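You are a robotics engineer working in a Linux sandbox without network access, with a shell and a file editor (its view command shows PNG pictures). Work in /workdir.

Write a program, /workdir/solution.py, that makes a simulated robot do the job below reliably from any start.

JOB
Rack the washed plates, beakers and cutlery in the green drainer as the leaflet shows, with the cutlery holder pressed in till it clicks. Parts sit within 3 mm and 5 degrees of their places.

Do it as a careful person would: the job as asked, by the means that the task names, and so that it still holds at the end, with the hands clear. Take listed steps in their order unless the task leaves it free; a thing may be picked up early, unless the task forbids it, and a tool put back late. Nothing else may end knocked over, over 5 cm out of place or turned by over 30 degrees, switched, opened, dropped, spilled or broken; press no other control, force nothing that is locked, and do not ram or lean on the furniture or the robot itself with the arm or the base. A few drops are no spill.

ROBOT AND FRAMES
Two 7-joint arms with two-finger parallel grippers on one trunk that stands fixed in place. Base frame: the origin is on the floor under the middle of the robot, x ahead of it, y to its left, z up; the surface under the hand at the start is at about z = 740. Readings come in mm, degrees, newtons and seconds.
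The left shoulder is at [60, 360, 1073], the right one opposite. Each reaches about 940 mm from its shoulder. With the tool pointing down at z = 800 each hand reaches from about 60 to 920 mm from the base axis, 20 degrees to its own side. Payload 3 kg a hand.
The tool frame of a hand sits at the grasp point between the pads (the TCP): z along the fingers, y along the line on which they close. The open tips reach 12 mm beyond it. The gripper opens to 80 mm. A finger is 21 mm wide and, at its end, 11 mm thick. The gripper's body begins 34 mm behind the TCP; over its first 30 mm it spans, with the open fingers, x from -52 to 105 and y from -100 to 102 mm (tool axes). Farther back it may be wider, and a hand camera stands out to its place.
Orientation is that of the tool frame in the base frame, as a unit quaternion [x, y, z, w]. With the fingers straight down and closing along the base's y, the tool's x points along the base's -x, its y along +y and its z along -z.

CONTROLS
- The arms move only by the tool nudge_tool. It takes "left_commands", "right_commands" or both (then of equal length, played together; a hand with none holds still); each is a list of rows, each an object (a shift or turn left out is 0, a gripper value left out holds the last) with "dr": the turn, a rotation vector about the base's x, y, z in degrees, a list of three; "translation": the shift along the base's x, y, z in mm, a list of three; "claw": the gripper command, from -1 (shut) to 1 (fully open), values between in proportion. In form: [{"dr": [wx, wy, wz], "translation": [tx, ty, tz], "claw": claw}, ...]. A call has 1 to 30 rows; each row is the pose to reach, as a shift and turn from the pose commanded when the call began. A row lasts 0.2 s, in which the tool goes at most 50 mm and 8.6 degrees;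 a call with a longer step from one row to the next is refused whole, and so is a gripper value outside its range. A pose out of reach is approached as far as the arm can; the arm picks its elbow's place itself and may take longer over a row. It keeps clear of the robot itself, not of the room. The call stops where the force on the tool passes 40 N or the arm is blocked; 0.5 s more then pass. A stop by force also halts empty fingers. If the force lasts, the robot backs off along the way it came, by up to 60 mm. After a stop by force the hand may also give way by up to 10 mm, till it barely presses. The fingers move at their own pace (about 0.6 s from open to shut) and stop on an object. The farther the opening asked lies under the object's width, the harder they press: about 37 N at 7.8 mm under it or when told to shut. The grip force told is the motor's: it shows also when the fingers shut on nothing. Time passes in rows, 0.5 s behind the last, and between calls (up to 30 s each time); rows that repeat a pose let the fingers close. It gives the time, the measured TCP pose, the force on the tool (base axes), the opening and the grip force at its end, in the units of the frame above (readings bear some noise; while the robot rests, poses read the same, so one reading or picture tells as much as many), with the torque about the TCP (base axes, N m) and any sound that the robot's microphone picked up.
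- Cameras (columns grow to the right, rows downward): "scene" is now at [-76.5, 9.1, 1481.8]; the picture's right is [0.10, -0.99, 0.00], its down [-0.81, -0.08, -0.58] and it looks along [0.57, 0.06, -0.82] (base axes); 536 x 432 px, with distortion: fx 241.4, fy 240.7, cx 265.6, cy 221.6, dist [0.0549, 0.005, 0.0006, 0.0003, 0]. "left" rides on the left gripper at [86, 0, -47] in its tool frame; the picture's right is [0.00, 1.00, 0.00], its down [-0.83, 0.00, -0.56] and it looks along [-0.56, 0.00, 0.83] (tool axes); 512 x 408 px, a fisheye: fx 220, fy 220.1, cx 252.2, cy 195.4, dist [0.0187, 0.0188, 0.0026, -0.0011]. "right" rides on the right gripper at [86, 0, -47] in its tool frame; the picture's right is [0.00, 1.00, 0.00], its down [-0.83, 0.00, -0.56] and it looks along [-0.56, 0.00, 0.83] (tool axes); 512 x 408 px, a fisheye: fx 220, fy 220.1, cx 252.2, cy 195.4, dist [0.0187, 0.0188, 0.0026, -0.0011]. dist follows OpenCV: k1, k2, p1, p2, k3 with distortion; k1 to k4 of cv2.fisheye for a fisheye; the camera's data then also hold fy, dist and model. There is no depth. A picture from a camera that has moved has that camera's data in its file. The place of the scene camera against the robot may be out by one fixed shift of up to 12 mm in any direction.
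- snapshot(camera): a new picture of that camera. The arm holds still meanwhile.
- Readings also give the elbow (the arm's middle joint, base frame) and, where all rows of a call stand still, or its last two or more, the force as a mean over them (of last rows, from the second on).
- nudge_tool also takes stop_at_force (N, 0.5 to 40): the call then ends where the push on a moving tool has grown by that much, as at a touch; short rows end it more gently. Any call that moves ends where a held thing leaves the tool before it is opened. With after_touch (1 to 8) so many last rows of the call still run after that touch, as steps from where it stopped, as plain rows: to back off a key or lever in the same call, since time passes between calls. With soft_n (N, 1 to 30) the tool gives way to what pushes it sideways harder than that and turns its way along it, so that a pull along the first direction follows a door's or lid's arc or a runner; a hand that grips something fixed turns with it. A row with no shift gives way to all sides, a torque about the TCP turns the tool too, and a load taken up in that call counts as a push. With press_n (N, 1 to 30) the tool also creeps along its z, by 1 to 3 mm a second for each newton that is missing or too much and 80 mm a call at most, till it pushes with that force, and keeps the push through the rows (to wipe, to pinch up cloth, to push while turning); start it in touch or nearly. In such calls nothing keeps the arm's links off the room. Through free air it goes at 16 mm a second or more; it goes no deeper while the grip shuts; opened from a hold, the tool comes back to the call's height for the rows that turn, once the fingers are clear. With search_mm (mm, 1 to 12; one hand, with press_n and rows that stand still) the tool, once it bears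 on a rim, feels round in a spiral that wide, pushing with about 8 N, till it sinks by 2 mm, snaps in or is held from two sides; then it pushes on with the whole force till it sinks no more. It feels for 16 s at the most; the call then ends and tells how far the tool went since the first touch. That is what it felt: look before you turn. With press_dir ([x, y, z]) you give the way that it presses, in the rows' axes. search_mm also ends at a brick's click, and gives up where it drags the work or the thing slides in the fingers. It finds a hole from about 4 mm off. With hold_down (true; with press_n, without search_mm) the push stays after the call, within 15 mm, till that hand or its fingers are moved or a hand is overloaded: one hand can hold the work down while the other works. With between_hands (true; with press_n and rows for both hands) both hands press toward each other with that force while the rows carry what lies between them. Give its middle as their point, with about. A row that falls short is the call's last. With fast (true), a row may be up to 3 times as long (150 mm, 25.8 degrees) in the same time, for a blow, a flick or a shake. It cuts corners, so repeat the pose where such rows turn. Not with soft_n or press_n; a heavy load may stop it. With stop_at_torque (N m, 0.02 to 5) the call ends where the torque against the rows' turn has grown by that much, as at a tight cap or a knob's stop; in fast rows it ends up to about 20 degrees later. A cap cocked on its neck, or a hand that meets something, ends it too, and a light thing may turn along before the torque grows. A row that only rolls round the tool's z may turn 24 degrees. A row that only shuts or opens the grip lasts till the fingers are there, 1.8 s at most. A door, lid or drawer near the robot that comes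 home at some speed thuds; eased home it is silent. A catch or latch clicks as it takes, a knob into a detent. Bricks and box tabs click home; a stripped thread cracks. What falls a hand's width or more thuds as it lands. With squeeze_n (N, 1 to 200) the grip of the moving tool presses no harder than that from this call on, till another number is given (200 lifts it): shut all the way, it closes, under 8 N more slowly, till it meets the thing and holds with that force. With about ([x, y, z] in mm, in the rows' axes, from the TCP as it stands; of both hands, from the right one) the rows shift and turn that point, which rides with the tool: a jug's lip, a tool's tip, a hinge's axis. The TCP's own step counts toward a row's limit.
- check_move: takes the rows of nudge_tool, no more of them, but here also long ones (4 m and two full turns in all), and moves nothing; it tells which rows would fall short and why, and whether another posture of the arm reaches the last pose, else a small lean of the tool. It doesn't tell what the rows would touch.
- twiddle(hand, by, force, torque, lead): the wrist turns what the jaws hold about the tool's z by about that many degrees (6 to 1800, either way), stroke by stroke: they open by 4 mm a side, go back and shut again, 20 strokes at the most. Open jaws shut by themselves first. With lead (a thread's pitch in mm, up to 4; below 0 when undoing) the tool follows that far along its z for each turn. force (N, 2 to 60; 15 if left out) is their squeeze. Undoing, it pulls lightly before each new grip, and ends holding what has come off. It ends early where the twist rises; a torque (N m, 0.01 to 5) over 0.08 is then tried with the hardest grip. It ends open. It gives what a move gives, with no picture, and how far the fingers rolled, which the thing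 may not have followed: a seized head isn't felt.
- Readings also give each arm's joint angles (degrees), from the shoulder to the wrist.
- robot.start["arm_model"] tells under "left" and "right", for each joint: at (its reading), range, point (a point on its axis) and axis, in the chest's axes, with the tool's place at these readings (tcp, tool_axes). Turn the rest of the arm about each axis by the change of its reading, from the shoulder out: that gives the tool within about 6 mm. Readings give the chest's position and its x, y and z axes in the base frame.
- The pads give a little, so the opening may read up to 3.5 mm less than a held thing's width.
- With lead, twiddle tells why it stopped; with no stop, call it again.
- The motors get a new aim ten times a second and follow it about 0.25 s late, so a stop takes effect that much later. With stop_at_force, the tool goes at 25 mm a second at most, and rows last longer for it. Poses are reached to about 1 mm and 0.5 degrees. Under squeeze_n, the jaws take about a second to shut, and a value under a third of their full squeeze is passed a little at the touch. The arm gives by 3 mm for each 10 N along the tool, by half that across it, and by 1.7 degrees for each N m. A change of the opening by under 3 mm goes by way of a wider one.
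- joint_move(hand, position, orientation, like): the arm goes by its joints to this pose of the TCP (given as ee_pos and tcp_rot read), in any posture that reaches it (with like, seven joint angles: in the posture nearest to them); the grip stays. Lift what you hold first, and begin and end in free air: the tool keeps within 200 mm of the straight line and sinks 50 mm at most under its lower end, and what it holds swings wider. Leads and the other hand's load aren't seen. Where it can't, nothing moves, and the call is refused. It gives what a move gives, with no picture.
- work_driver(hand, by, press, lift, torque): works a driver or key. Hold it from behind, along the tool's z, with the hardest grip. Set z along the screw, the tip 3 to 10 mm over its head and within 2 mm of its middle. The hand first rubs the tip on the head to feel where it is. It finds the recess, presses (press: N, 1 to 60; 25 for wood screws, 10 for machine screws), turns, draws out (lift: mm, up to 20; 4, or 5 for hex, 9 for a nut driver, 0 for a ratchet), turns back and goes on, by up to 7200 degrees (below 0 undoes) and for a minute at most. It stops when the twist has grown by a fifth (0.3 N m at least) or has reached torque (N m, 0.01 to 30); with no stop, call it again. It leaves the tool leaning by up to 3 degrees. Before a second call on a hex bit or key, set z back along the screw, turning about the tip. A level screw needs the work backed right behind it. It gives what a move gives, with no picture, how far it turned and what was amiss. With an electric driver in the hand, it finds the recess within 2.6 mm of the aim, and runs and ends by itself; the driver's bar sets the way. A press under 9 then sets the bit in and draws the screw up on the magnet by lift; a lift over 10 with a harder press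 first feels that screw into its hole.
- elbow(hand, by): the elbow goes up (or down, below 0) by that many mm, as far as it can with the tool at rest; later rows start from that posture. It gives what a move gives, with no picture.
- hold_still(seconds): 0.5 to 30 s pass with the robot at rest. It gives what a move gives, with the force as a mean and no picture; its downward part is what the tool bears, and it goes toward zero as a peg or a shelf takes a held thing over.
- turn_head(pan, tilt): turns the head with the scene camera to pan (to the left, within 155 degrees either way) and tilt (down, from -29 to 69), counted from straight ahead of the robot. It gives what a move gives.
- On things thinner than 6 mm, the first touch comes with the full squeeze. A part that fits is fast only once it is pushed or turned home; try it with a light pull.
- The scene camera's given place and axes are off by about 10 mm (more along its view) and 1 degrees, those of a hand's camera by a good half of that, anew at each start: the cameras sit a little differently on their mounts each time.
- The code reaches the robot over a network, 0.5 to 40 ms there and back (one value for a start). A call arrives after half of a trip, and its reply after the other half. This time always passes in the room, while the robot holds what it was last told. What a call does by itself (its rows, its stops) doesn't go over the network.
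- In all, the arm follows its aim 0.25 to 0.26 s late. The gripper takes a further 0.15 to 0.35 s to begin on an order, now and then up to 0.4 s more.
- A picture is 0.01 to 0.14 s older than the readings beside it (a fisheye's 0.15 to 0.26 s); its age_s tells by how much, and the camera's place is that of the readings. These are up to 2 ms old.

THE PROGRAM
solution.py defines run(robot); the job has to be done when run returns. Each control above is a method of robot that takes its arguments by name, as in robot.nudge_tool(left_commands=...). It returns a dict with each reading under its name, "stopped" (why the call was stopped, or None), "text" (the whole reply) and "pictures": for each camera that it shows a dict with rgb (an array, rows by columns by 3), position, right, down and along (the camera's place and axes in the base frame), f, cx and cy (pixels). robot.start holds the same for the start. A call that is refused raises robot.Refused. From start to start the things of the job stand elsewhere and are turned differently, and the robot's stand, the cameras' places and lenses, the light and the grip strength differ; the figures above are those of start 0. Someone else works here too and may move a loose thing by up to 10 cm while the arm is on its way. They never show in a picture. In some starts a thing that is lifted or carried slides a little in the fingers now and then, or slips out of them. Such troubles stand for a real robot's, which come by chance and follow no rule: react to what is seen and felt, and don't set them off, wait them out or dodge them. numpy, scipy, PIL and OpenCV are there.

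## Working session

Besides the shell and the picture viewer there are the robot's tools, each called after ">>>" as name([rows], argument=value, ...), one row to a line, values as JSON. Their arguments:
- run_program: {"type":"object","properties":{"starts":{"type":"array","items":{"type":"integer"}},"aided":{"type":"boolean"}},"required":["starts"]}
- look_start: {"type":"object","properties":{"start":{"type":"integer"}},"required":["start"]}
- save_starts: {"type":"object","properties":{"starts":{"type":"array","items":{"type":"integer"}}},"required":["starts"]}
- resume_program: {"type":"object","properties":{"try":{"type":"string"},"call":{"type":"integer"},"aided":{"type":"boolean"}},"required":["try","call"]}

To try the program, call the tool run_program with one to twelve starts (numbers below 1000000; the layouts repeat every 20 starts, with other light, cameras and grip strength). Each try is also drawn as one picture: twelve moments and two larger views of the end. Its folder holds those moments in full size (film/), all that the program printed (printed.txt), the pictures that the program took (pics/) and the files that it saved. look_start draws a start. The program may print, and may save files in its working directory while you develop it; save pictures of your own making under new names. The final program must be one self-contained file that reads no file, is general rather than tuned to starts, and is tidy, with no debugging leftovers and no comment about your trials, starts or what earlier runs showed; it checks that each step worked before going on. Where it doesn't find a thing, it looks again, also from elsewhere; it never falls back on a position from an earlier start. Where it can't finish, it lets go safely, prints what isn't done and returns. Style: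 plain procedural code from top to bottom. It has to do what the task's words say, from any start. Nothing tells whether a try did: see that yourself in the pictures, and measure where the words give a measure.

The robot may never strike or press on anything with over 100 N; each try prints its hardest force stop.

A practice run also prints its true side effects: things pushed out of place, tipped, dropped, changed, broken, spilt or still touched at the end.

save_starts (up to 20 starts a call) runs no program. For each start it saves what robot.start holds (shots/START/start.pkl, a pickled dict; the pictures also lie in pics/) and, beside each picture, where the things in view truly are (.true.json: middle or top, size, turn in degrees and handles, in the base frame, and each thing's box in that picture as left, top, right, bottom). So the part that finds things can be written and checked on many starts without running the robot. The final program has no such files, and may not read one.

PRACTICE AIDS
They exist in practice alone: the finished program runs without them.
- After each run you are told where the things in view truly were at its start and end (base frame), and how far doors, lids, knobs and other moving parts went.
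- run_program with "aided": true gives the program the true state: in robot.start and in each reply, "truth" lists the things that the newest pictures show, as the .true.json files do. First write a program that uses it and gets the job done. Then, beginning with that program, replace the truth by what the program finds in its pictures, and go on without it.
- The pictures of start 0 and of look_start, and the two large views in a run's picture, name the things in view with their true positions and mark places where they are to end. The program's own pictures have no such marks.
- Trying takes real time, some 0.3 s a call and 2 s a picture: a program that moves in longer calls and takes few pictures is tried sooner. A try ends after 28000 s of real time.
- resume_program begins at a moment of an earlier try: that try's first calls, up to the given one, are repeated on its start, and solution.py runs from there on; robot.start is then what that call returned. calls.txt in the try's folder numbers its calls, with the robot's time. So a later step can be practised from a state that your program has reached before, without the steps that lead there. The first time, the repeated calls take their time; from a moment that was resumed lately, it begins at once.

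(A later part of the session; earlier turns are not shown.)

```bash
cd /workdir && ls src dev runs | head -150 && wc -l src/*.py && cat src/a_base.py src/c_motion.py
```

```text
dev:
b1.py
c1.py
c2.py
c3.py
c4.py
c5.py
c6.py
c7.py
calib0.py
calib1.py
calib2.py
cam.py
ctx.py
d1.py
e2.py
e3.py
e4.py
e5.py
e6.py
e7.py
ed.py
ev.py
ev1.py
fin.py
hook.py
j.py
k1.py
k2.py
kin.py
last.sh
lg.py
lib0.py
lie.py
lint.py
m1.py
mkresume.py
mv.py
off.py
p2.py
plantest.py
r1.py
rf.py
rg.py
show.py
sol_020.py
sp.py
src_023
src_024
src_025
src_030
sum.py
sv.py
t1.py
t2.py
t3.py
t4.py
t5.py
t6.py
t7.py
t8.py
t9.py
t_jm.py
t_jm2.py
t_jm3.py
tr.py
v
x0.npy
x1.npy
x1.py
x2.py

runs:
002_start1
003_start0
004_start0
005_start0
006_start0
007_start0
008_start0
009_start0
010_start0
011_start0
012_start0
013_start0
014_start0
015_start33
015_start38
016_start0
017_start0
018_start0
019_start21
019_start23
020_start23
021_start23
022_start100
022_start102
022_start105
022_start106
022_start113
022_start117
022_start118
022_start119
023_start119
023_start23
024_start100
024_start105
024_start108
024_start111
024_start113
024_start117
024_start118
024_start119
025_start100
025_start111
025_start118
025_start119
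025_start122
025_start126
025_start128
025_start130
026_start111
027_start111
028_start111
029_start0
030_start140
030_start146
030_start148
030_start150
030_start153
030_start157
030_start158
030_start159
031_start0
032_start153
033_start150
034_start160
034_start165
034_start166
034_start168
034_start170
034_start171
034_start173
034_start177
034_start178
034_start179

src:
a_base.py
b_shapes.py
   77 src/a_base.py
  160 src/b_shapes.py
  301 src/c_motion.py
  191 src/d_camera.py
  132 src/e_drainer.py
  145 src/f_parts.py
  156 src/g_cutlery.py
  103 src/h_find.py
  247 src/i_plan.py
  179 src/j_skills.py
  188 src/k_job.py
 1879 total
"""Racks the plates, beakers and cutlery in the green drainer, as its leaflet shows.

Lengths are in mm, angles in degrees. A pose is a 4 x 4 matrix in the base frame.
A step that goes wrong raises RuntimeError; the part is then found afresh and tried again.
"""
from functools import cache
from itertools import islice, product, tee
from math import acos, atan2, cos, hypot, sin

import cv2
import numpy as np
from scipy.fft import fft2, ifft2
from scipy.linalg import inv
from scipy.ndimage import gaussian_filter1d, map_coordinates, maximum_filter
from scipy.optimize import least_squares
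from scipy.spatial import ConvexHull
from scipy.spatial.transform import Rotation

STATE = {}  # the robot, its latest readings and what is known of the scene


# ---------------------------------------------------------------- poses

X, Y, Z = np.eye(3)


def unit(v):
    return v / (np.linalg.norm(v, axis=-1, keepdims=True) + 1e-12)


def shift(*v):
    T = np.eye(4)
    T[:3, 3] = np.hstack(v)
    return T


def turn(axis, degrees=1.0):
    T = np.eye(4)
    T[:3, :3] = Rotation.from_rotvec(np.multiply(axis, degrees), degrees=True).as_matrix()
    return T


def frame(origin, z, x):
    """The pose at origin with that z axis and its x axis as near to x as can be."""
    z = unit(z)
    y = unit(np.cross(z, x))
    T = shift(origin)
    T[:3, :3] = np.column_stack([np.cross(y, z), y, z])
    return T


def apply(T, points):
    return np.asarray(points) @ T[:3, :3].T + T[:3, 3]


def moved(T, step):
    """T shifted by step[:3] and turned about its own origin by step[3:], in base axes."""
    return shift(T[:3, 3] + step[:3]) @ turn(step[3:]) @ shift(-T[:3, 3]) @ T


def difference(A, B):
    """The step that takes pose A to pose B."""
    spin = Rotation.from_matrix(B[:3, :3] @ A[:3, :3].T).as_rotvec(degrees=True)
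    return np.r_[B[:3, 3] - A[:3, 3], spin]


def angle(a, b):
    return np.degrees(np.arccos(np.clip(unit(a) @ unit(b), -1, 1)))


def bearing(v):
    return np.degrees(np.arctan2(v[1], v[0]))


def near_to(degrees, middle):
    return middle + (degrees - middle + 180) % 360 - 180


# ---------------------------------------------------------------- the arms

SIDE = {"left": 1, "right": -1}
OTHER = {"left": "right", "right": "left"}
JOINT_LIMITS = np.array([(-164, -99, -164, 6, -164, -33, -209), (164, 99, 164, 174, 164, 179, 119)])
USEFUL_LIMITS = np.array([(-150, -65, -150, 0, -158, -28, -203), (150, 90, 150, 220, 158, 150, 113)])
REST = np.array([-40, -26, 0, 144, 0, 62, -40])
WRIST_BOX = [(np.eye(4), (52, 75, 52))]


def call(control, **arguments):
    """Runs a control of the robot and keeps its readings."""
    robot = STATE["robot"]
    try:
        reply = getattr(robot, control)(**arguments)
    except robot.Refused as refusal:
        raise RuntimeError(f"{control} was refused: {refusal}")
    STATE["readings"].update(reply)
    return reply


def reading(hand, name):
    return np.array(STATE["readings"][f"{hand}_{name}"], float)


def tool_pose(hand):
    T = shift(reading(hand, "ee_pos"))
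    T[:3, :3] = Rotation.from_quat(reading(hand, "tcp_rot")).as_matrix()
    return T


def shoulder(hand):
    return np.array([60, 360 * SIDE[hand], STATE["readings"]["chest position"][2]])


def mirrored(hand, T):
    """The left arm is the right one's mirror image."""
    mirror = np.diag([1, -SIDE[hand], 1, 1])
    return mirror @ T @ mirror


def links(hand, q):
    """The poses of the wrist and the tool at these joint angles."""
    elbow = turn(Z, q[0]) @ turn(Y, q[1]) @ turn(Z, q[2]) @ shift(82.5, 0, 316) @ turn(Y, q[3])
    wrist = elbow @ shift(-82.5, 0, 384) @ turn(Z, q[4])
    tool = wrist @ turn(Y, q[5]) @ shift(-88, 0, 207) @ turn(Z, q[6])
    return [shift(shoulder(hand)) @ mirrored(hand, T) for T in (wrist, tool)]


def spun(v, radians, i, j):
    """The vectors, given as a list of their components, turned from axis i toward axis j."""
    c, s, v = np.cos(radians), np.sin(radians), list(v)
    v[i], v[j] = c * v[i] - s * v[j], s * v[i] + c * v[j]
    return v


def postures(hand, T):
    """Rows of joint angles that all put the tool at T, and for each the wrist's span.

    For each roll of the hand, the base is followed from the tool back to the shoulder.
    """
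    base = inv(mirrored(hand, shift(-shoulder(hand)) @ T))
    q7 = np.radians(np.tile(np.arange(-204, 114, 3), 2))
    x, y, z = spun(base[:3, 3] + 207 * Z, q7, 0, 1)
    x = x - 88
    span = np.sqrt(x ** 2 + y ** 2 + z ** 2)
    with np.errstate(invalid="ignore"):
        q4 = 0.46700 + np.arccos((span ** 2 - 260924.5) / 256545)
        across, _, along = spun([82.5, 0, 316], -q4, 2, 0)
        bend = np.arccos((along + 384) / np.hypot(x, z)) * np.repeat([1, -1], len(q7) // 2)
    q6 = np.arctan2(x, -z) + bend
    side = np.sign(82.5 - across)
    q5 = -np.arctan2(side * y, side * spun([x, y, z], q6, 2, 0)[0])
    axes = base[:3, [0, 2], None]
    for q, i, j in ((q7, 0, 1), (q6, 2, 0), (q5, 0, 1), (q4, 2, 0)):
        axes = spun(axes, q, i, j)
    q3 = np.arctan(-axes[1][1] / (axes[0][1] + 1e-12))
    axes = spun(axes, q3, 0, 1)
    q2 = np.arctan2(-axes[0][1], axes[2][1])
    q1 = -np.arctan2(axes[1][0], spun(axes, q2, 2, 0)[0][0])
    exists = np.isfinite(q1)
    return np.degrees([q1, q2, q3, q4, q5, q6, q7]).T[exists], span[exists]


def best_posture(hand, T):
    """The best joint angles for a tool pose, elbow up, and their comfort.

    Comfort is the room to the arm's limits, roughly in mm; below zero it is out of reach.
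    """
    q, span = postures(hand, T)
    if not len(q):
        return REST, -100
    swing = np.degrees(np.arcsin(np.sin(np.radians(q[:, 1:3])).prod(1)))
    flipped = np.interp(np.abs(q[:, 4]), [45, 80], [28, 0])
    room = np.min([3 * np.minimum(q - USEFUL_LIMITS[0], USEFUL_LIMITS[1] - q).min(1),
                   3 * (50 - np.abs(swing)), 3 * (q[:, 5] + flipped), 712 - span, span - 216], 0)
    cost = (150 / (np.maximum(room, 0) + 10) + 100 * (room <= 0)
            + (swing / 8) ** 2 + (q[:, 4] / 40) ** 2 + (q[:, 2] / 30) ** 2)
    return q[cost.argmin()], room[cost.argmin()]


def comfort(hand, T):
    return best_posture(hand, T)[1]


def posture_near(hand, q, T):
    """The joint angles close to q that bring the tool as near to T as their limits allow."""
    def errors(p):
        return np.r_[difference(links(hand, p)[1], T) * [1, 1, 1, 3, 3, 3], (p - q) / 10]

    low, high = JOINT_LIMITS + [[2], [-2]]
    return least_squares(errors, np.clip(q, low + 1, high - 1), bounds=(low, high), max_nfev=25).x


def keep_out(hand, T):
    """The pose, pushed outward if it would fold the arm too tightly."""
    flange = apply(T, -207 * Z) - shoulder(hand)
    lack = 88 + np.sqrt(max(230 ** 2 - flange[2] ** 2, 150 ** 2)) - np.hypot(*flange[:2])
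    return shift(max(lack, 0) * unit(flange * [1, 1, 0])) @ T


def is_free(hand, tool, opening, points, margin):
    """Whether the hand can take that pose, clear of the points and the ground."""
    boxes = hand_boxes(opening)
    if (height_over_ground(tool, boxes[:6]) < 0.5
            or height_over_ground(tool, boxes[6:]) < min(margin, 5)):
        return False
    q, room = best_posture(hand, tool)
    if room <= 0 or clearance(tool, boxes, points) < margin:
        return False
    wrist = links(hand, q)[0]
    return min(clearance(wrist, WRIST_BOX, points), height_over_ground(wrist, WRIST_BOX)) > 10


# ---------------------------------------------------------------- short moves

def send(hand, rows, **options):
    """One call of nudge_tool. Gives the reason why it ended early, if it did."""
    reply = call("nudge_tool", **{hand + "_commands": rows}, **options)
    return reply["stopped"] or "out of reach" * ("out of reach" in reply["text"])


def rows_to(hand, poses):
    """The poses as rows of nudge_tool."""
    steps = [difference(tool_pose(hand), T).tolist() for T in poses]
    return [{"translation": step[:3], "dr": step[3:]} for step in steps]


def paced(way, step):
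    """Poses along the way, about a step apart and closer at both ends."""
    legs = np.array([difference(a, b) for a, b in zip(way, way[1:])])
    rows_for = np.maximum(np.linalg.norm(legs[:, :3], axis=1) / step,
                          np.linalg.norm(legs[:, 3:], axis=1) / min(7, step / 3)) + 1e-6
    marks = np.r_[0, np.cumsum(rows_for)]
    count = int(np.ceil(marks[-1])) + (marks[-1] > 1)
    pace = np.minimum(np.minimum(np.arange(count) + 1, count - np.arange(count)), 2)
    progress = np.interp(np.cumsum(pace) / pace.sum() * marks[-1], marks, np.arange(len(way)))
    leg = np.minimum(progress.astype(int), len(legs) - 1)
    return [moved(way[i], legs[i] * (p - i)) for i, p in zip(leg, progress)]


def set_opening(hand, opening, **options):
    """Moves the fingers alone, and gives the opening that they reach."""
    for _ in range(3):
        if not send(hand, [{"claw": min(opening / 40 - 1, 1.0)}], **options):
            break
    return float(reading(hand, "grip_width"))


def check_grip(hand):
    if reading(hand, "grip_width") < 1.6:
        STATE["held"][hand] = None
        raise RuntimeError("it slipped out of the fingers")


def check_stop(hand, why):
    """Raises the reason why a move ended early, unless the move can go on."""
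    if "left the tool" in why:
        set_opening(hand, 0)
        check_grip(hand)
    elif why and why != "out of reach":
        raise RuntimeError(why)


def follow(hand, way, step=30, rest=1, **options):
    """Moves through the poses, easing in and out. Tells whether a touch ended the move."""
    goal = way[-1]
    for _ in range(5):
        way = paced([tool_pose(hand)] + way, step) + [goal] * rest
        why = send(hand, rows_to(hand, way[:30]), **options)
        if "as much as was asked" in why or ("stop_at_force" in options and "its limit" in why):
            return True
        check_stop(hand, why)
        gaps = [np.linalg.norm(difference(tool_pose(hand), T)) for T in way[:30]]
        way = way[np.argmin(gaps) + 1 if why else 30:]
        if len(way) <= rest:
            break
    if np.linalg.norm(difference(tool_pose(hand), goal)) > 10:
        raise RuntimeError(f"the {hand} hand fell short of its pose")
    return False


def settle(hand, goal):
    """Takes out what a move has left over."""
    for _ in range(4):
        error = difference(tool_pose(hand), goal)
        if np.linalg.norm(error[:3]) < 0.8 and np.linalg.norm(error[3:]) < 0.4:
            return
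        follow(hand, [goal])


# ---------------------------------------------------------------- long moves

def cells(points):
    return tuple(np.clip(points[:, :2] / 10 + [50, 120], 0, [199, 239]).astype(int).T)


def skyline(reach):
    """A map of how high things stand, or may stand, within reach of each place."""
    heights, points = np.full((200, 240), STATE["drainer"][2, 3] + 85, np.float32), obstacles()
    np.maximum.at(heights, cells(points), points[:, 2])
    return cv2.dilate(heights, cv2.getStructuringElement(cv2.MORPH_ELLIPSE, (reach // 5 + 1,) * 2))


def headroom(hand, q, heights):
    """The gap from the wrist, the hand and its load down to the skyline."""
    wrist, tool = links(hand, q)
    points = [apply(wrist, box_points(WRIST_BOX)), apply(tool, box_points(hand_boxes(80)))]
    if load := STATE["held"][hand]:
        points.append(apply(tool @ load["pose"], SHAPES[PARTS[load["name"]][0]]))
    points = np.vstack(points)
    return (points[:, 2] - heights[cells(points)]).min()


def raised(hand, q, gap):
    """Postures that take the tool straight up from q, till it has that gap over all near it."""
    ladder, heights = [q], skyline(50)
    while (lack := gap - headroom(hand, ladder[-1], heights)) > 0 and len(ladder) < 6:
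        T = shift(0, 0, min(lack + 10, 140)) @ links(hand, ladder[-1])[1]
        ladder.append(posture_near(hand, ladder[-1], keep_out(hand, T)))
    return ladder


def across(hand, start, goal, depth=4):
    """Postures after start that lead to the goal in short, straight steps over the skyline."""
    direct, heights = np.linspace(start, goal, 32), skyline(30)
    gaps = [headroom(hand, q, heights) for q in direct]
    if min(gaps) > 10 or depth == 0:
        return list(np.linspace(start, goal, int(np.abs(goal - start)[:6].max() / 65) + 2)[1:])
    via = raised(hand, direct[np.argmin(gaps)], 50)[-1]
    return across(hand, start, via, depth - 1) + across(hand, via, goal, depth - 1)


def swing_to(hand, q, splits=2):
    """One move by the joints. If that is refused: in halves, and at last by the tool's poses."""
    T, steps = links(hand, q)[1], np.linspace(reading(hand, "joint angles"), q, 5)
    try:
        why = call("joint_move", hand=hand, position=T[:3, 3].tolist(), like=q.tolist(),
                   orientation=Rotation.from_matrix(T[:3, :3]).as_quat().tolist())["stopped"]
    except RuntimeError:
        if splits:
            swing_to(hand, steps[2], splits - 1)
            swing_to(hand, q, splits - 1)
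        else:
            follow(hand, [links(hand, step)[1] for step in steps[1:]])
        return
    if why:
        check_stop(hand, why)
        swing_to(hand, q, splits)


def change_posture(hand, goal):
    """Takes the arm up and across by its joints, and then feels its way down to the goal."""
    up, down = raised(hand, reading(hand, "joint angles"), 20), raised(hand, goal, 20)[::-1]
    for q in up[1:] + across(hand, up[-1], down[0]):
        swing_to(hand, q)
    if follow(hand, [links(hand, q)[1] for q in down[1:] or down], step=10, stop_at_force=10):
        raise RuntimeError("the hand met something")


def park(hand):
    """Takes the hand up to its own side, out of the other arm's way."""
    if np.abs(reading(hand, "joint angles") - REST).max() > 12:
        change_posture(hand, REST)


def travel(hand, way):
    """Brings the hand to the way's first pose, in a posture in which it can follow the rest."""
    park(OTHER[hand])
    hardest = np.argmin([comfort(hand, T) for T in way])
    q = best_posture(hand, way[hardest])[0]
    if abs(q[1]) < 8:  # the first and third joint then turn about nearly the same axis
        q = np.r_[q[0] + q[2], q[1], 0, q[3:]]
    for T in way[hardest::-1]:
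        q = posture_near(hand, q, T)
    change_posture(hand, q)
    if way[1:]:
        verdict = call("check_move", **{hand + "_commands": rows_to(hand, way[1:])})["text"]
        if "every row is in reach" not in verdict:
            raise RuntimeError(f"the {hand} arm cannot go on from there")
```

```bash
cd /workdir && cat src/i_plan.py src/j_skills.py
```

```text
# ---------------------------------------------------------------- choosing a grasp and a place

# A plate that is pinched by its wall hangs in the tool frame like this.
HANGING_PLATE = frame([0, -15, 60.5], np.array([0, -0.934, -0.358]), X)


def grasp(cost, tool, opening, width, release, squeeze=200, hanging=None):
    """A way to hold a part: the tool in the part's frame, and the part in the tool's afterward."""
    return {"cost": cost, "tool": tool, "opening": opening, "width": width, "release": release,
            "squeeze": squeeze, "pivots": hanging is not None,
            "pose": inv(tool) if hanging is None else hanging}


def plate_grasps(T):
    """A flat plate is pinched across its wall and swings upright; a steep one as it stands."""
    for spin in range(0, 360, 15):
        for flip, cost in ((np.eye(4), 0), (HALF_TURN, 15)):
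            if T[2, 2] > 0.6:
                for lean, radius, height, width in ((10, 60.5, 5.3, 27), (0, 59, 3.5, 30)):
                    tool = turn(Z, spin) @ shift(0, radius, height) @ turn(X, -lean) @ DOWN @ flip
                    yield grasp(cost + 25 * (lean == 0), tool, 44, width, 20, 200, flip @ HANGING_PLATE)
            elif T[2, 2] > -0.8:
                yield grasp(cost, turn(Z, spin) @ inv(HANGING_PLATE) @ flip, 17, 5, 17)


def beaker_grasps(T):
    """Over the closed end; or else across the side, the tool at an angle to the axis."""
    for spin in range(0, 360, 15):
        for cost, extra, opening in ((0, 0, 70), (25, 0, 58), (25, 7.5, 58)):
            yield grasp(cost, turn(Z, spin + extra) @ shift(0, 0, 33) @ DOWN, opening, 47, 52)
        for slant in (30, 45, 60, 75, 90, 110, 130, 150):
            for height in (24, 12, 0, -14, -28):
                for side in (1, -1):
                    tool = turn(Z, spin) @ shift(0, 0, height) @ turn(Y, side * slant) @ DOWN
                    yield grasp(40 + abs(slant - 55) / 3 + abs(height - 14) / 2, tool, 74,
                                52 - height / 7, 68)


def holder_grasps(T):
    """Round the middle cup. On its side: with a finger in each end cup, or by its base."""
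    for spin, flip in product((0, 180), (np.eye(4), HALF_TURN)):
        if T[2, 2] > 0.7:
            yield grasp(0, turn(Z, spin) @ shift(0, 0, 29) @ DOWN @ flip, 56, 31, 42)
        for slant in (41, 45, 50):
            tool = turn(Z, spin + 90) @ shift(0, 0, 30) @ turn(Y, slant) @ DOWN
            yield grasp(slant, tool @ shift(10.5, 0, -12) @ flip, 76, 65, 76)
        for x in (-22.25, 22.25):
            tool = turn(Z, spin) @ frame([x, 19.5, -34.75], -Y, X) @ flip
            yield grasp(60, tool, 24, 5.5, 20)


def cutlery_grasps(kind, T):
    """At the neck, leaning toward the bowl, to stand it up; or square to it, to shift it."""
    length, bowl = CUTLERY[kind][:2]
    up = np.sign(T[2, 1]) * Y
    for slant, cost in ((28, 0), (24, 8), (32, 10), (20, 16), (0, 40)):
        toward = -np.cos(np.radians(slant)) * up - np.sin(np.radians(slant)) * Z
        for along in (length - bowl - 11, 60)[:1 + (slant == 0)]:
            for side in (Z, -Z)[:1 + (slant == 0)]:
                tool = frame(along * Z - Y, toward, side)
                gap = height_over_ground(T @ tool, hand_boxes(20)[:2])
                for opening in (20, 13):
                    yield grasp(cost + 5 * (along == 60) + 20 - opening,
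                                shift(max(1.5 - gap, 0) * up) @ tool, opening, 7, 18, 15)


def grasps_of(kind, T):
    if kind in CUTLERY:
        return cutlery_grasps(kind, T)
    return {"plate": plate_grasps, "beaker": beaker_grasps, "holder": holder_grasps}[kind](T)


def backed(tool, distance):
    return tool @ shift(0, 0, -distance)


def way_in(hand, tool):
    """From the pose where the hand takes a last look, to the grasp."""
    return [keep_out(hand, backed(tool, 60)), backed(tool, 30), tool]


def way_up(hand, way, T, tool):
    """Straight up from the grasp; for a flat plate, in an arc over its far edge."""
    inward = unit((T[:3, 3] - tool[:3, 3]) * [1, 1, 0])
    arc = ((0, 10), (5, 35), (20, 70), (42, 100), (62, 125), (66, 150))
    poses = [shift(side * inward + up * Z) @ tool
             for side, up in (arc if way["pivots"] else ((0, 15), (0, 70)))]
    return poses[:1] + [keep_out(hand, pose) for pose in poses[1:]]


def heights_over(kind, racks):
    """How high over its place a part is brought, and from where on it is lowered slowly."""
    heights = {"plate": (165, 78), "beaker": (95, 66), "holder": (40, 20)}
    return heights.get(kind, (90, 76)) if racks else (40, 15)


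def can_take(hand, way, name, T, margin):
    tool, points = T @ way["tool"], obstacles(name)
    own = apply(T, SHAPES[PARTS[name][0]])
    return (all(is_free(hand, pose, way["opening"], points, margin)
                for pose in way_in(hand, tool)[::-1])
            and clearance(tool, hand_boxes(way["opening"])[6:], own) > 3)


def rack_places(name, hold):
    """The part's place in the drainer, in each turn that the leaflet leaves free, best first."""
    kind, _, place = PARTS[name]
    place = STATE["drainer"] @ place
    if kind in CUTLERY:
        return [shift(0, 0, drop) @ place for drop in range(0, 12, 3)]
    if kind != "plate" and hold["pose"][2, 2] > -0.9:
        return []
    poses = [place @ turn(Z, spin) for spin in range(0, 360, 180 if kind == "holder" else 5)]
    if kind == "holder":
        return poses
    askew = [abs((T @ inv(hold["pose"]))[1, 0 if kind == "plate" else 1]) for T in poses]
    if kind == "plate":
        return [min((T for T in poses if (T @ inv(hold["pose"]))[2, 2] < 0),
                    key=lambda T: abs((T @ inv(hold["pose"]))[2, 0]))]
    return [poses[i] for i in np.argsort(askew)[:38]]


def free_spots(name, radius):
    """Level places on the board or table with nothing within the radius, nearest the part first."""
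    D, points = STATE["drainer"], obstacles(name)[::2, :2]
    spots = apply(D, sheet([-130, -500, 0], [270, -500, 0], [-130, 520, 0], 25))
    spots[:, 2] = ground(spots)
    spots = spots[np.argsort(np.linalg.norm((spots - STATE["last seen"][name])[:, :2], axis=1))]
    return list(islice((spot for spot in spots if np.ptp(ground(spot + ring(radius, 0, 12))) < 1
                        and np.linalg.norm(points - spot[:2], axis=1).min() > radius + 12), 60))


def resting(kind, T, spot):
    """The pose T moved so that the part stands on the ground at the spot."""
    T = shift(spot - middle_of(kind, T)) @ T
    return shift(0, 0, sinkage(kind, T)[0]) @ T


def upright_places(hand, name, hold):
    """Where a beaker or the holder can be stood up for a better grasp."""
    kind = PARTS[name][0]
    lowest = apply(inv(hold["pose"]), box_points(hand_boxes(80)))[:, 2].min()
    if kind != "plate" and lowest > SHAPES[kind][:, 2].min() - BOARD_THICKNESS + 3:
        for spot in free_spots(name, 36 if kind == "beaker" else 66):
            poses = [resting(kind, turn(Z, yaw), spot) for yaw in range(0, 360, 30)]
            yield from sorted(poses, key=lambda T: -comfort(hand, T @ inv(hold["pose"])))[:4]


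def cutlery_places(name, hold):
    """Where a piece of cutlery can be laid on the board, with its handle toward +y."""
    kind, D = PARTS[name][0], STATE["drainer"]
    others = np.vstack([apply(pose, SHAPES[k]) for other, (k, pose) in STATE["things"].items()
                        if other not in (name, "drainer")])
    for y, x in product((-345, 270), (-15, 15, -45, 45, 75, 105, 135)):
        T = lying_pose(kind, apply(D, [x, y, 0]), bearing(-D[:3, 1]), hold["pose"][2, 1] > 0)
        if clearance(T, [(shift(0, 0, 95), (26, 30, 100))], others) > 6:
            yield T


def lying_places(name, hold):
    """Where a beaker or the holder can be laid down with its top toward an arm."""
    kind = PARTS[name][0]
    T = inv(frame(np.zeros(3), -inv(hold["pose"])[:3, 2] * [1, 1, 0], Z))
    if kind in ("beaker", "holder"):
        radius, taper = (52, 4) if kind == "beaker" else (76, 0)
        for spot, yaw in product(free_spots(name, radius)[::2], (0, 40, -40, 80, -80)):
            toward = bearing(shoulder(nearer_hand(spot)) - spot)
            yield resting(kind, turn(Z, toward + yaw) @ turn(Y, taper) @ T, spot)


def can_place(hand, name, hold, place, spare=0):
    """Whether the hand can set the part down there and get away, with that much room to spare."""
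    tool, points = place @ inv(hold["pose"]), obstacles(name)
    ways_out = (backed(tool, 30), shift(0, 0, 70) @ backed(tool, 30), shift(0, 0, 70) @ tool)
    return all(is_free(hand, pose, hold["release"] + 2 * spare, points, 1.5 + spare / 2)
               for pose in [tool] + [keep_out(hand, pose) for pose in ways_out])


def cost_of(hand, way, kind, T):
    """How poor a way to take a part at that pose is; endless if it is out of reach."""
    tool = T @ way["tool"]
    q, ease = best_posture(hand, tool)
    if ease > 0:
        poses = way_in(hand, tool)[:2] + way_up(hand, way, T, tool)[-1:]
        ease = min([ease] + [comfort(hand, pose) for pose in poses])
    if ease <= 0:
        return np.inf
    failures = sum(np.exp(-np.linalg.norm(difference(tool, tried)) / 30)
                   for taker, tried in STATE["failed grasps"] if taker == hand)
    crossing = (hand != nearer_hand(T[:3, 3])) * max(30, abs(T[1, 3]) / 4)
    return (way["cost"] + 2 * max(30 - ease, 0) + 25 * failures + crossing
            + np.abs(q[4:] - REST[4:]).sum() / 20 + 60 * abs(tool[2, 1]) * (kind == "beaker"))


def ways_to_take(name, T, tiers=(True, False)):
    """The hands and grasps that can take the part at that pose; the plain and roomy ones first."""
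    kind = PARTS[name][0]
    ways = [way for way in grasps_of(kind, T)
            if (T @ way["tool"])[2, 2] < (-0.2 if kind in CUTLERY else -0.55)
            and abs((T @ way["tool"])[2, 1]) < 0.5]
    for plain in tiers:
        options = sorted(((cost_of(hand, way, kind, T), hand, way) for hand, way in product(SIDE, ways)
                          if (way["cost"] < 40) == plain), key=lambda option: option[0])
        for margin in (8, 2.5):
            yield from islice(((hand, way) for cost, hand, way in options
                               if cost < np.inf and can_take(hand, way, name, T, margin)), 40)


def choose_place(hand, name, hold, stage):
    """A place to which that hand can bring the part, or None.

    Stage 0 is its place in the drainer. From a place of stage 1 it can be racked with a new
    grasp, and from one of stage 2 it can be brought to stage 1.
    """
    if stage == 0:
        places = [(T, comfort(hand, T @ inv(hold["pose"]))) for T in rack_places(name, hold)]
        places = [(T, ease) for T, ease in places if ease > 0]
        spares = (10, 6, 3, 0) if PARTS[name][0] == "beaker" else (0,)
        return next((T for least, spare, (T, ease) in product((40, 0), spares, places)
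                     if ease > least and can_place(hand, name, hold, T, spare)), None)
    if stage == 2:
        places = lying_places(name, hold)
    elif PARTS[name][0] in CUTLERY:
        places = cutlery_places(name, hold)
    else:
        places = upright_places(hand, name, hold)
    places = (T for T in places if comfort(hand, T @ inv(hold["pose"])) > 35
              and can_place(hand, name, hold, T))
    for T in islice(places, 30):
        onward = islice(ways_to_take(name, T, [stage == 1]), 10)
        if any(choose_place(taker, name, way, stage - 1) is not None for taker, way in onward):
            return T
    return None


def choose_grasp(name):
    """The hand and grasp that bring the part to its place, or else a step nearer to it."""
    kind, T = STATE["things"][name]
    if kind in ("plate", "beaker") and abs(T[2, 2]) < 0.9:
        T = frame(T[:3, 3], T[:3, 2], Z)
        remember(name, T)
    for stage, ways in enumerate(tee(ways_to_take(name, T), 3)):
        for hand, way in ways:
            if choose_place(hand, name, way, stage) is not None:
                return hand, way
    raise RuntimeError("there is no way to take it")

# ---------------------------------------------------------------- taking and placing

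def approach(name):
    """Brings a hand over the part and looks again from there. Gives the hand and the grasp."""
    kind, view = PARTS[name][0], find(name)
    for _ in range(3):
        hand, way = choose_grasp(name)
        T = STATE["things"][name][1]
        tool = T @ way["tool"]
        STATE["failed grasps"].append((hand, tool))
        set_opening(hand, way["opening"])
        travel(hand, way_in(hand, tool) + way_up(hand, way, T, tool))
        seen, share = refit(name, T, [view, snap(hand)])
        if share < 0.35 or np.linalg.norm(middle_of(kind, seen) - middle_of(kind, T)) > 12:
            break
        remember(name, seen)
        if np.linalg.norm(difference(T, seen)[3:]) < 8:
            return hand, way
    raise RuntimeError("it is no longer where it was")


def reach_in(hand, tool, beyond):
    """Brings the open fingers to the grasp, or by touch as far beyond it as they can go."""
    if follow(hand, [backed(tool, 30)], stop_at_force=8):
        raise RuntimeError("the hand met something")
    settle(hand, backed(tool, 30))
    touched = (follow(hand, [backed(tool, 3)], step=6, stop_at_force=3)
               or follow(hand, [backed(tool, -beyond)], step=1.5, stop_at_force=2.5))
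    if apply(inv(tool), tool_pose(hand)[:3, 3])[2] < -4:
        raise RuntimeError("the hand met something")
    if touched:
        follow(hand, [backed(tool_pose(hand), 0.7)])


def take(name):
    """Finds the part, grips it and lifts it. Gives the hand."""
    hand, way = approach(name)
    T = STATE["things"][name][1]
    tool = T @ way["tool"]
    reach_in(hand, tool, 5 * way["pivots"])
    tool = tool_pose(hand)
    width = set_opening(hand, 0, squeeze_n=way["squeeze"])
    if abs(width - way["width"]) > 3 + way["width"] / 6:
        raise RuntimeError(f"the fingers closed to {width:.0f} mm")
    del STATE["things"][name]
    pose = way["pose"] if way["pivots"] else inv(tool) @ T
    lifted = way_up(hand, way, T, tool)
    STATE["held"][hand] = way | {"name": name, "pose": pose, "as taken": pose,
                                 "way up": [tool] + lifted}
    if way["pivots"]:
        swing_up(hand, tool, lifted)
    else:
        follow(hand, lifted, step=15)
    check_grip(hand)
    return hand


def swing_up(hand, tool, arc):
    """Lifts a plate along the arc, so that it turns upright in the fingers."""
    follow(hand, arc[:2], step=9)
    if reading(hand, "grip_width") > 27:
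        follow(hand, [tool], step=9)
        STATE["held"][hand] = None
        raise RuntimeError("it does not turn in the fingers")
    follow(hand, arc[2:], step=12)


def measure_in_hand(hand):
    """Notes how a plate, a beaker or the holder really lies in the fingers."""
    hold, tool, view = STATE["held"][hand], tool_pose(hand), snap(hand)
    T, share = refit(hold["name"], tool @ hold["as taken"], [view], held=True)
    if share < 0.7:
        T, share = max((T, share), refit(hold["name"], T, [view], held=True), key=lambda f: f[1])
    if share < 0.35:
        raise RuntimeError("it cannot be made out in the fingers")
    hold["pose"] = inv(tool) @ T


def check_bowl(hand):
    """Makes sure that a piece of cutlery, whose handle is hidden, still lies as it was taken."""
    hold = STATE["held"][hand]
    name, T = hold["name"], tool_pose(hand) @ hold["pose"]
    seen, share = refit(name, T, [snap(hand)], held=True)
    aside = np.linalg.norm(apply(inv(T), bowl_of(PARTS[name][0], seen))[:2])
    leeway = 1 + STATE["tries"][name] / 5
    if share * leeway < 0.35 or aside > 1.9 * leeway:
        raise RuntimeError("it has slid in the fingers")


def destination(hand):
    """Where the held part goes next, and whether that is its place in the drainer."""
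    hold = STATE["held"][hand]
    for stage in range(3):
        place = choose_place(hand, hold["name"], hold, stage)
        if place is not None:
            return place, stage == 0
    raise RuntimeError("there is no way to put it down")


def press_home(hand):
    """Presses the holder into its socket till it clicks."""
    reply = call("nudge_tool", **{hand + "_commands": [{}] * 5}, press_n=25, search_mm=3)
    if "snap" not in reply["text"] and "click" not in reply["text"]:
        raise RuntimeError("it did not click")


def draw_back(hand):
    """Draws open fingers a little way back along their own direction, and then up."""
    clear = backed(tool_pose(hand), 30)
    follow(hand, [clear, keep_out(hand, shift(0, 0, 35) @ clear)], step=15, rest=2)


def let_go(hand):
    hold = STATE["held"][hand]
    set_opening(hand, max(hold["release"], reading(hand, "grip_width") + 5))
    STATE["held"][hand] = None
    remember(hold["name"], tool_pose(hand) @ hold["pose"])
    draw_back(hand)


def bring_over(hand):
    """Carries the held part over its destination. Gives the tool's pose for letting go."""
    hold = STATE["held"][hand]
    kind = PARTS[hold["name"]][0]
    place, racks = destination(hand)
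    for _ in range(3):
        rise = shift(0, 0, heights_over(kind, racks)[0])
        tool = place @ inv(hold["pose"])
        above = keep_out(hand, rise @ tool)
        travel(hand, [above, tool, backed(tool, 30)])
        check_grip(hand)
        if kind not in CUTLERY:
            measure_in_hand(hand)
            place, racks = destination(hand)
        elif racks:
            check_bowl(hand)
        tool = place @ inv(hold["pose"])
        if np.linalg.norm(difference(above, keep_out(hand, rise @ tool))) < 50:
            return tool, racks
    raise RuntimeError("it keeps shifting in the fingers")


def put(hand):
    """Lowers the held part into its destination and lets go. Tells whether that is the drainer."""
    kind = PARTS[STATE["held"][hand]["name"]][0]
    tool, racks = bring_over(hand)
    aside = STATE["drainer"][:3, 1] * 4 * (kind == "plate")
    above, entry = (shift(aside + height * Z) @ tool for height in heights_over(kind, racks))
    follow(hand, [keep_out(hand, above), entry], step=15)
    settle(hand, entry)
    way = [shift(aside + 52 * Z) @ tool, shift(38 * Z) @ tool] if kind == "plate" else []
    if not follow(hand, way + [shift(0, 0, 6) @ tool], step=5, stop_at_force=3):
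        follow(hand, [shift(0, 0, -14) @ tool], step=2, stop_at_force=2.5)
    check_grip(hand)
    if tool_pose(hand)[2, 3] - tool[2, 3] > 12:
        raise RuntimeError("it does not go down")
    if racks and kind in CUTLERY:
        check_bowl(hand)
    if racks and kind == "holder":
        press_home(hand)
    let_go(hand)
    STATE["failed grasps"].clear()
    return racks


def put_back(hand):
    """Sets the held part down by touch, back along the way it was lifted."""
    way = STATE["held"][hand]["way up"][::-1]
    travel(hand, way)
    follow(hand, way[1:] + [shift(0, 0, -1) @ way[-1]], step=4, stop_at_force=4)
    let_go(hand)


def set_down(hand):
    """Lowers the held part by touch where it is."""
    tool = tool_pose(hand)
    follow(hand, [shift(0, 0, ground(tool[:3, 3]) - tool[2, 3]) @ tool], step=5, stop_at_force=4)
    let_go(hand)
```

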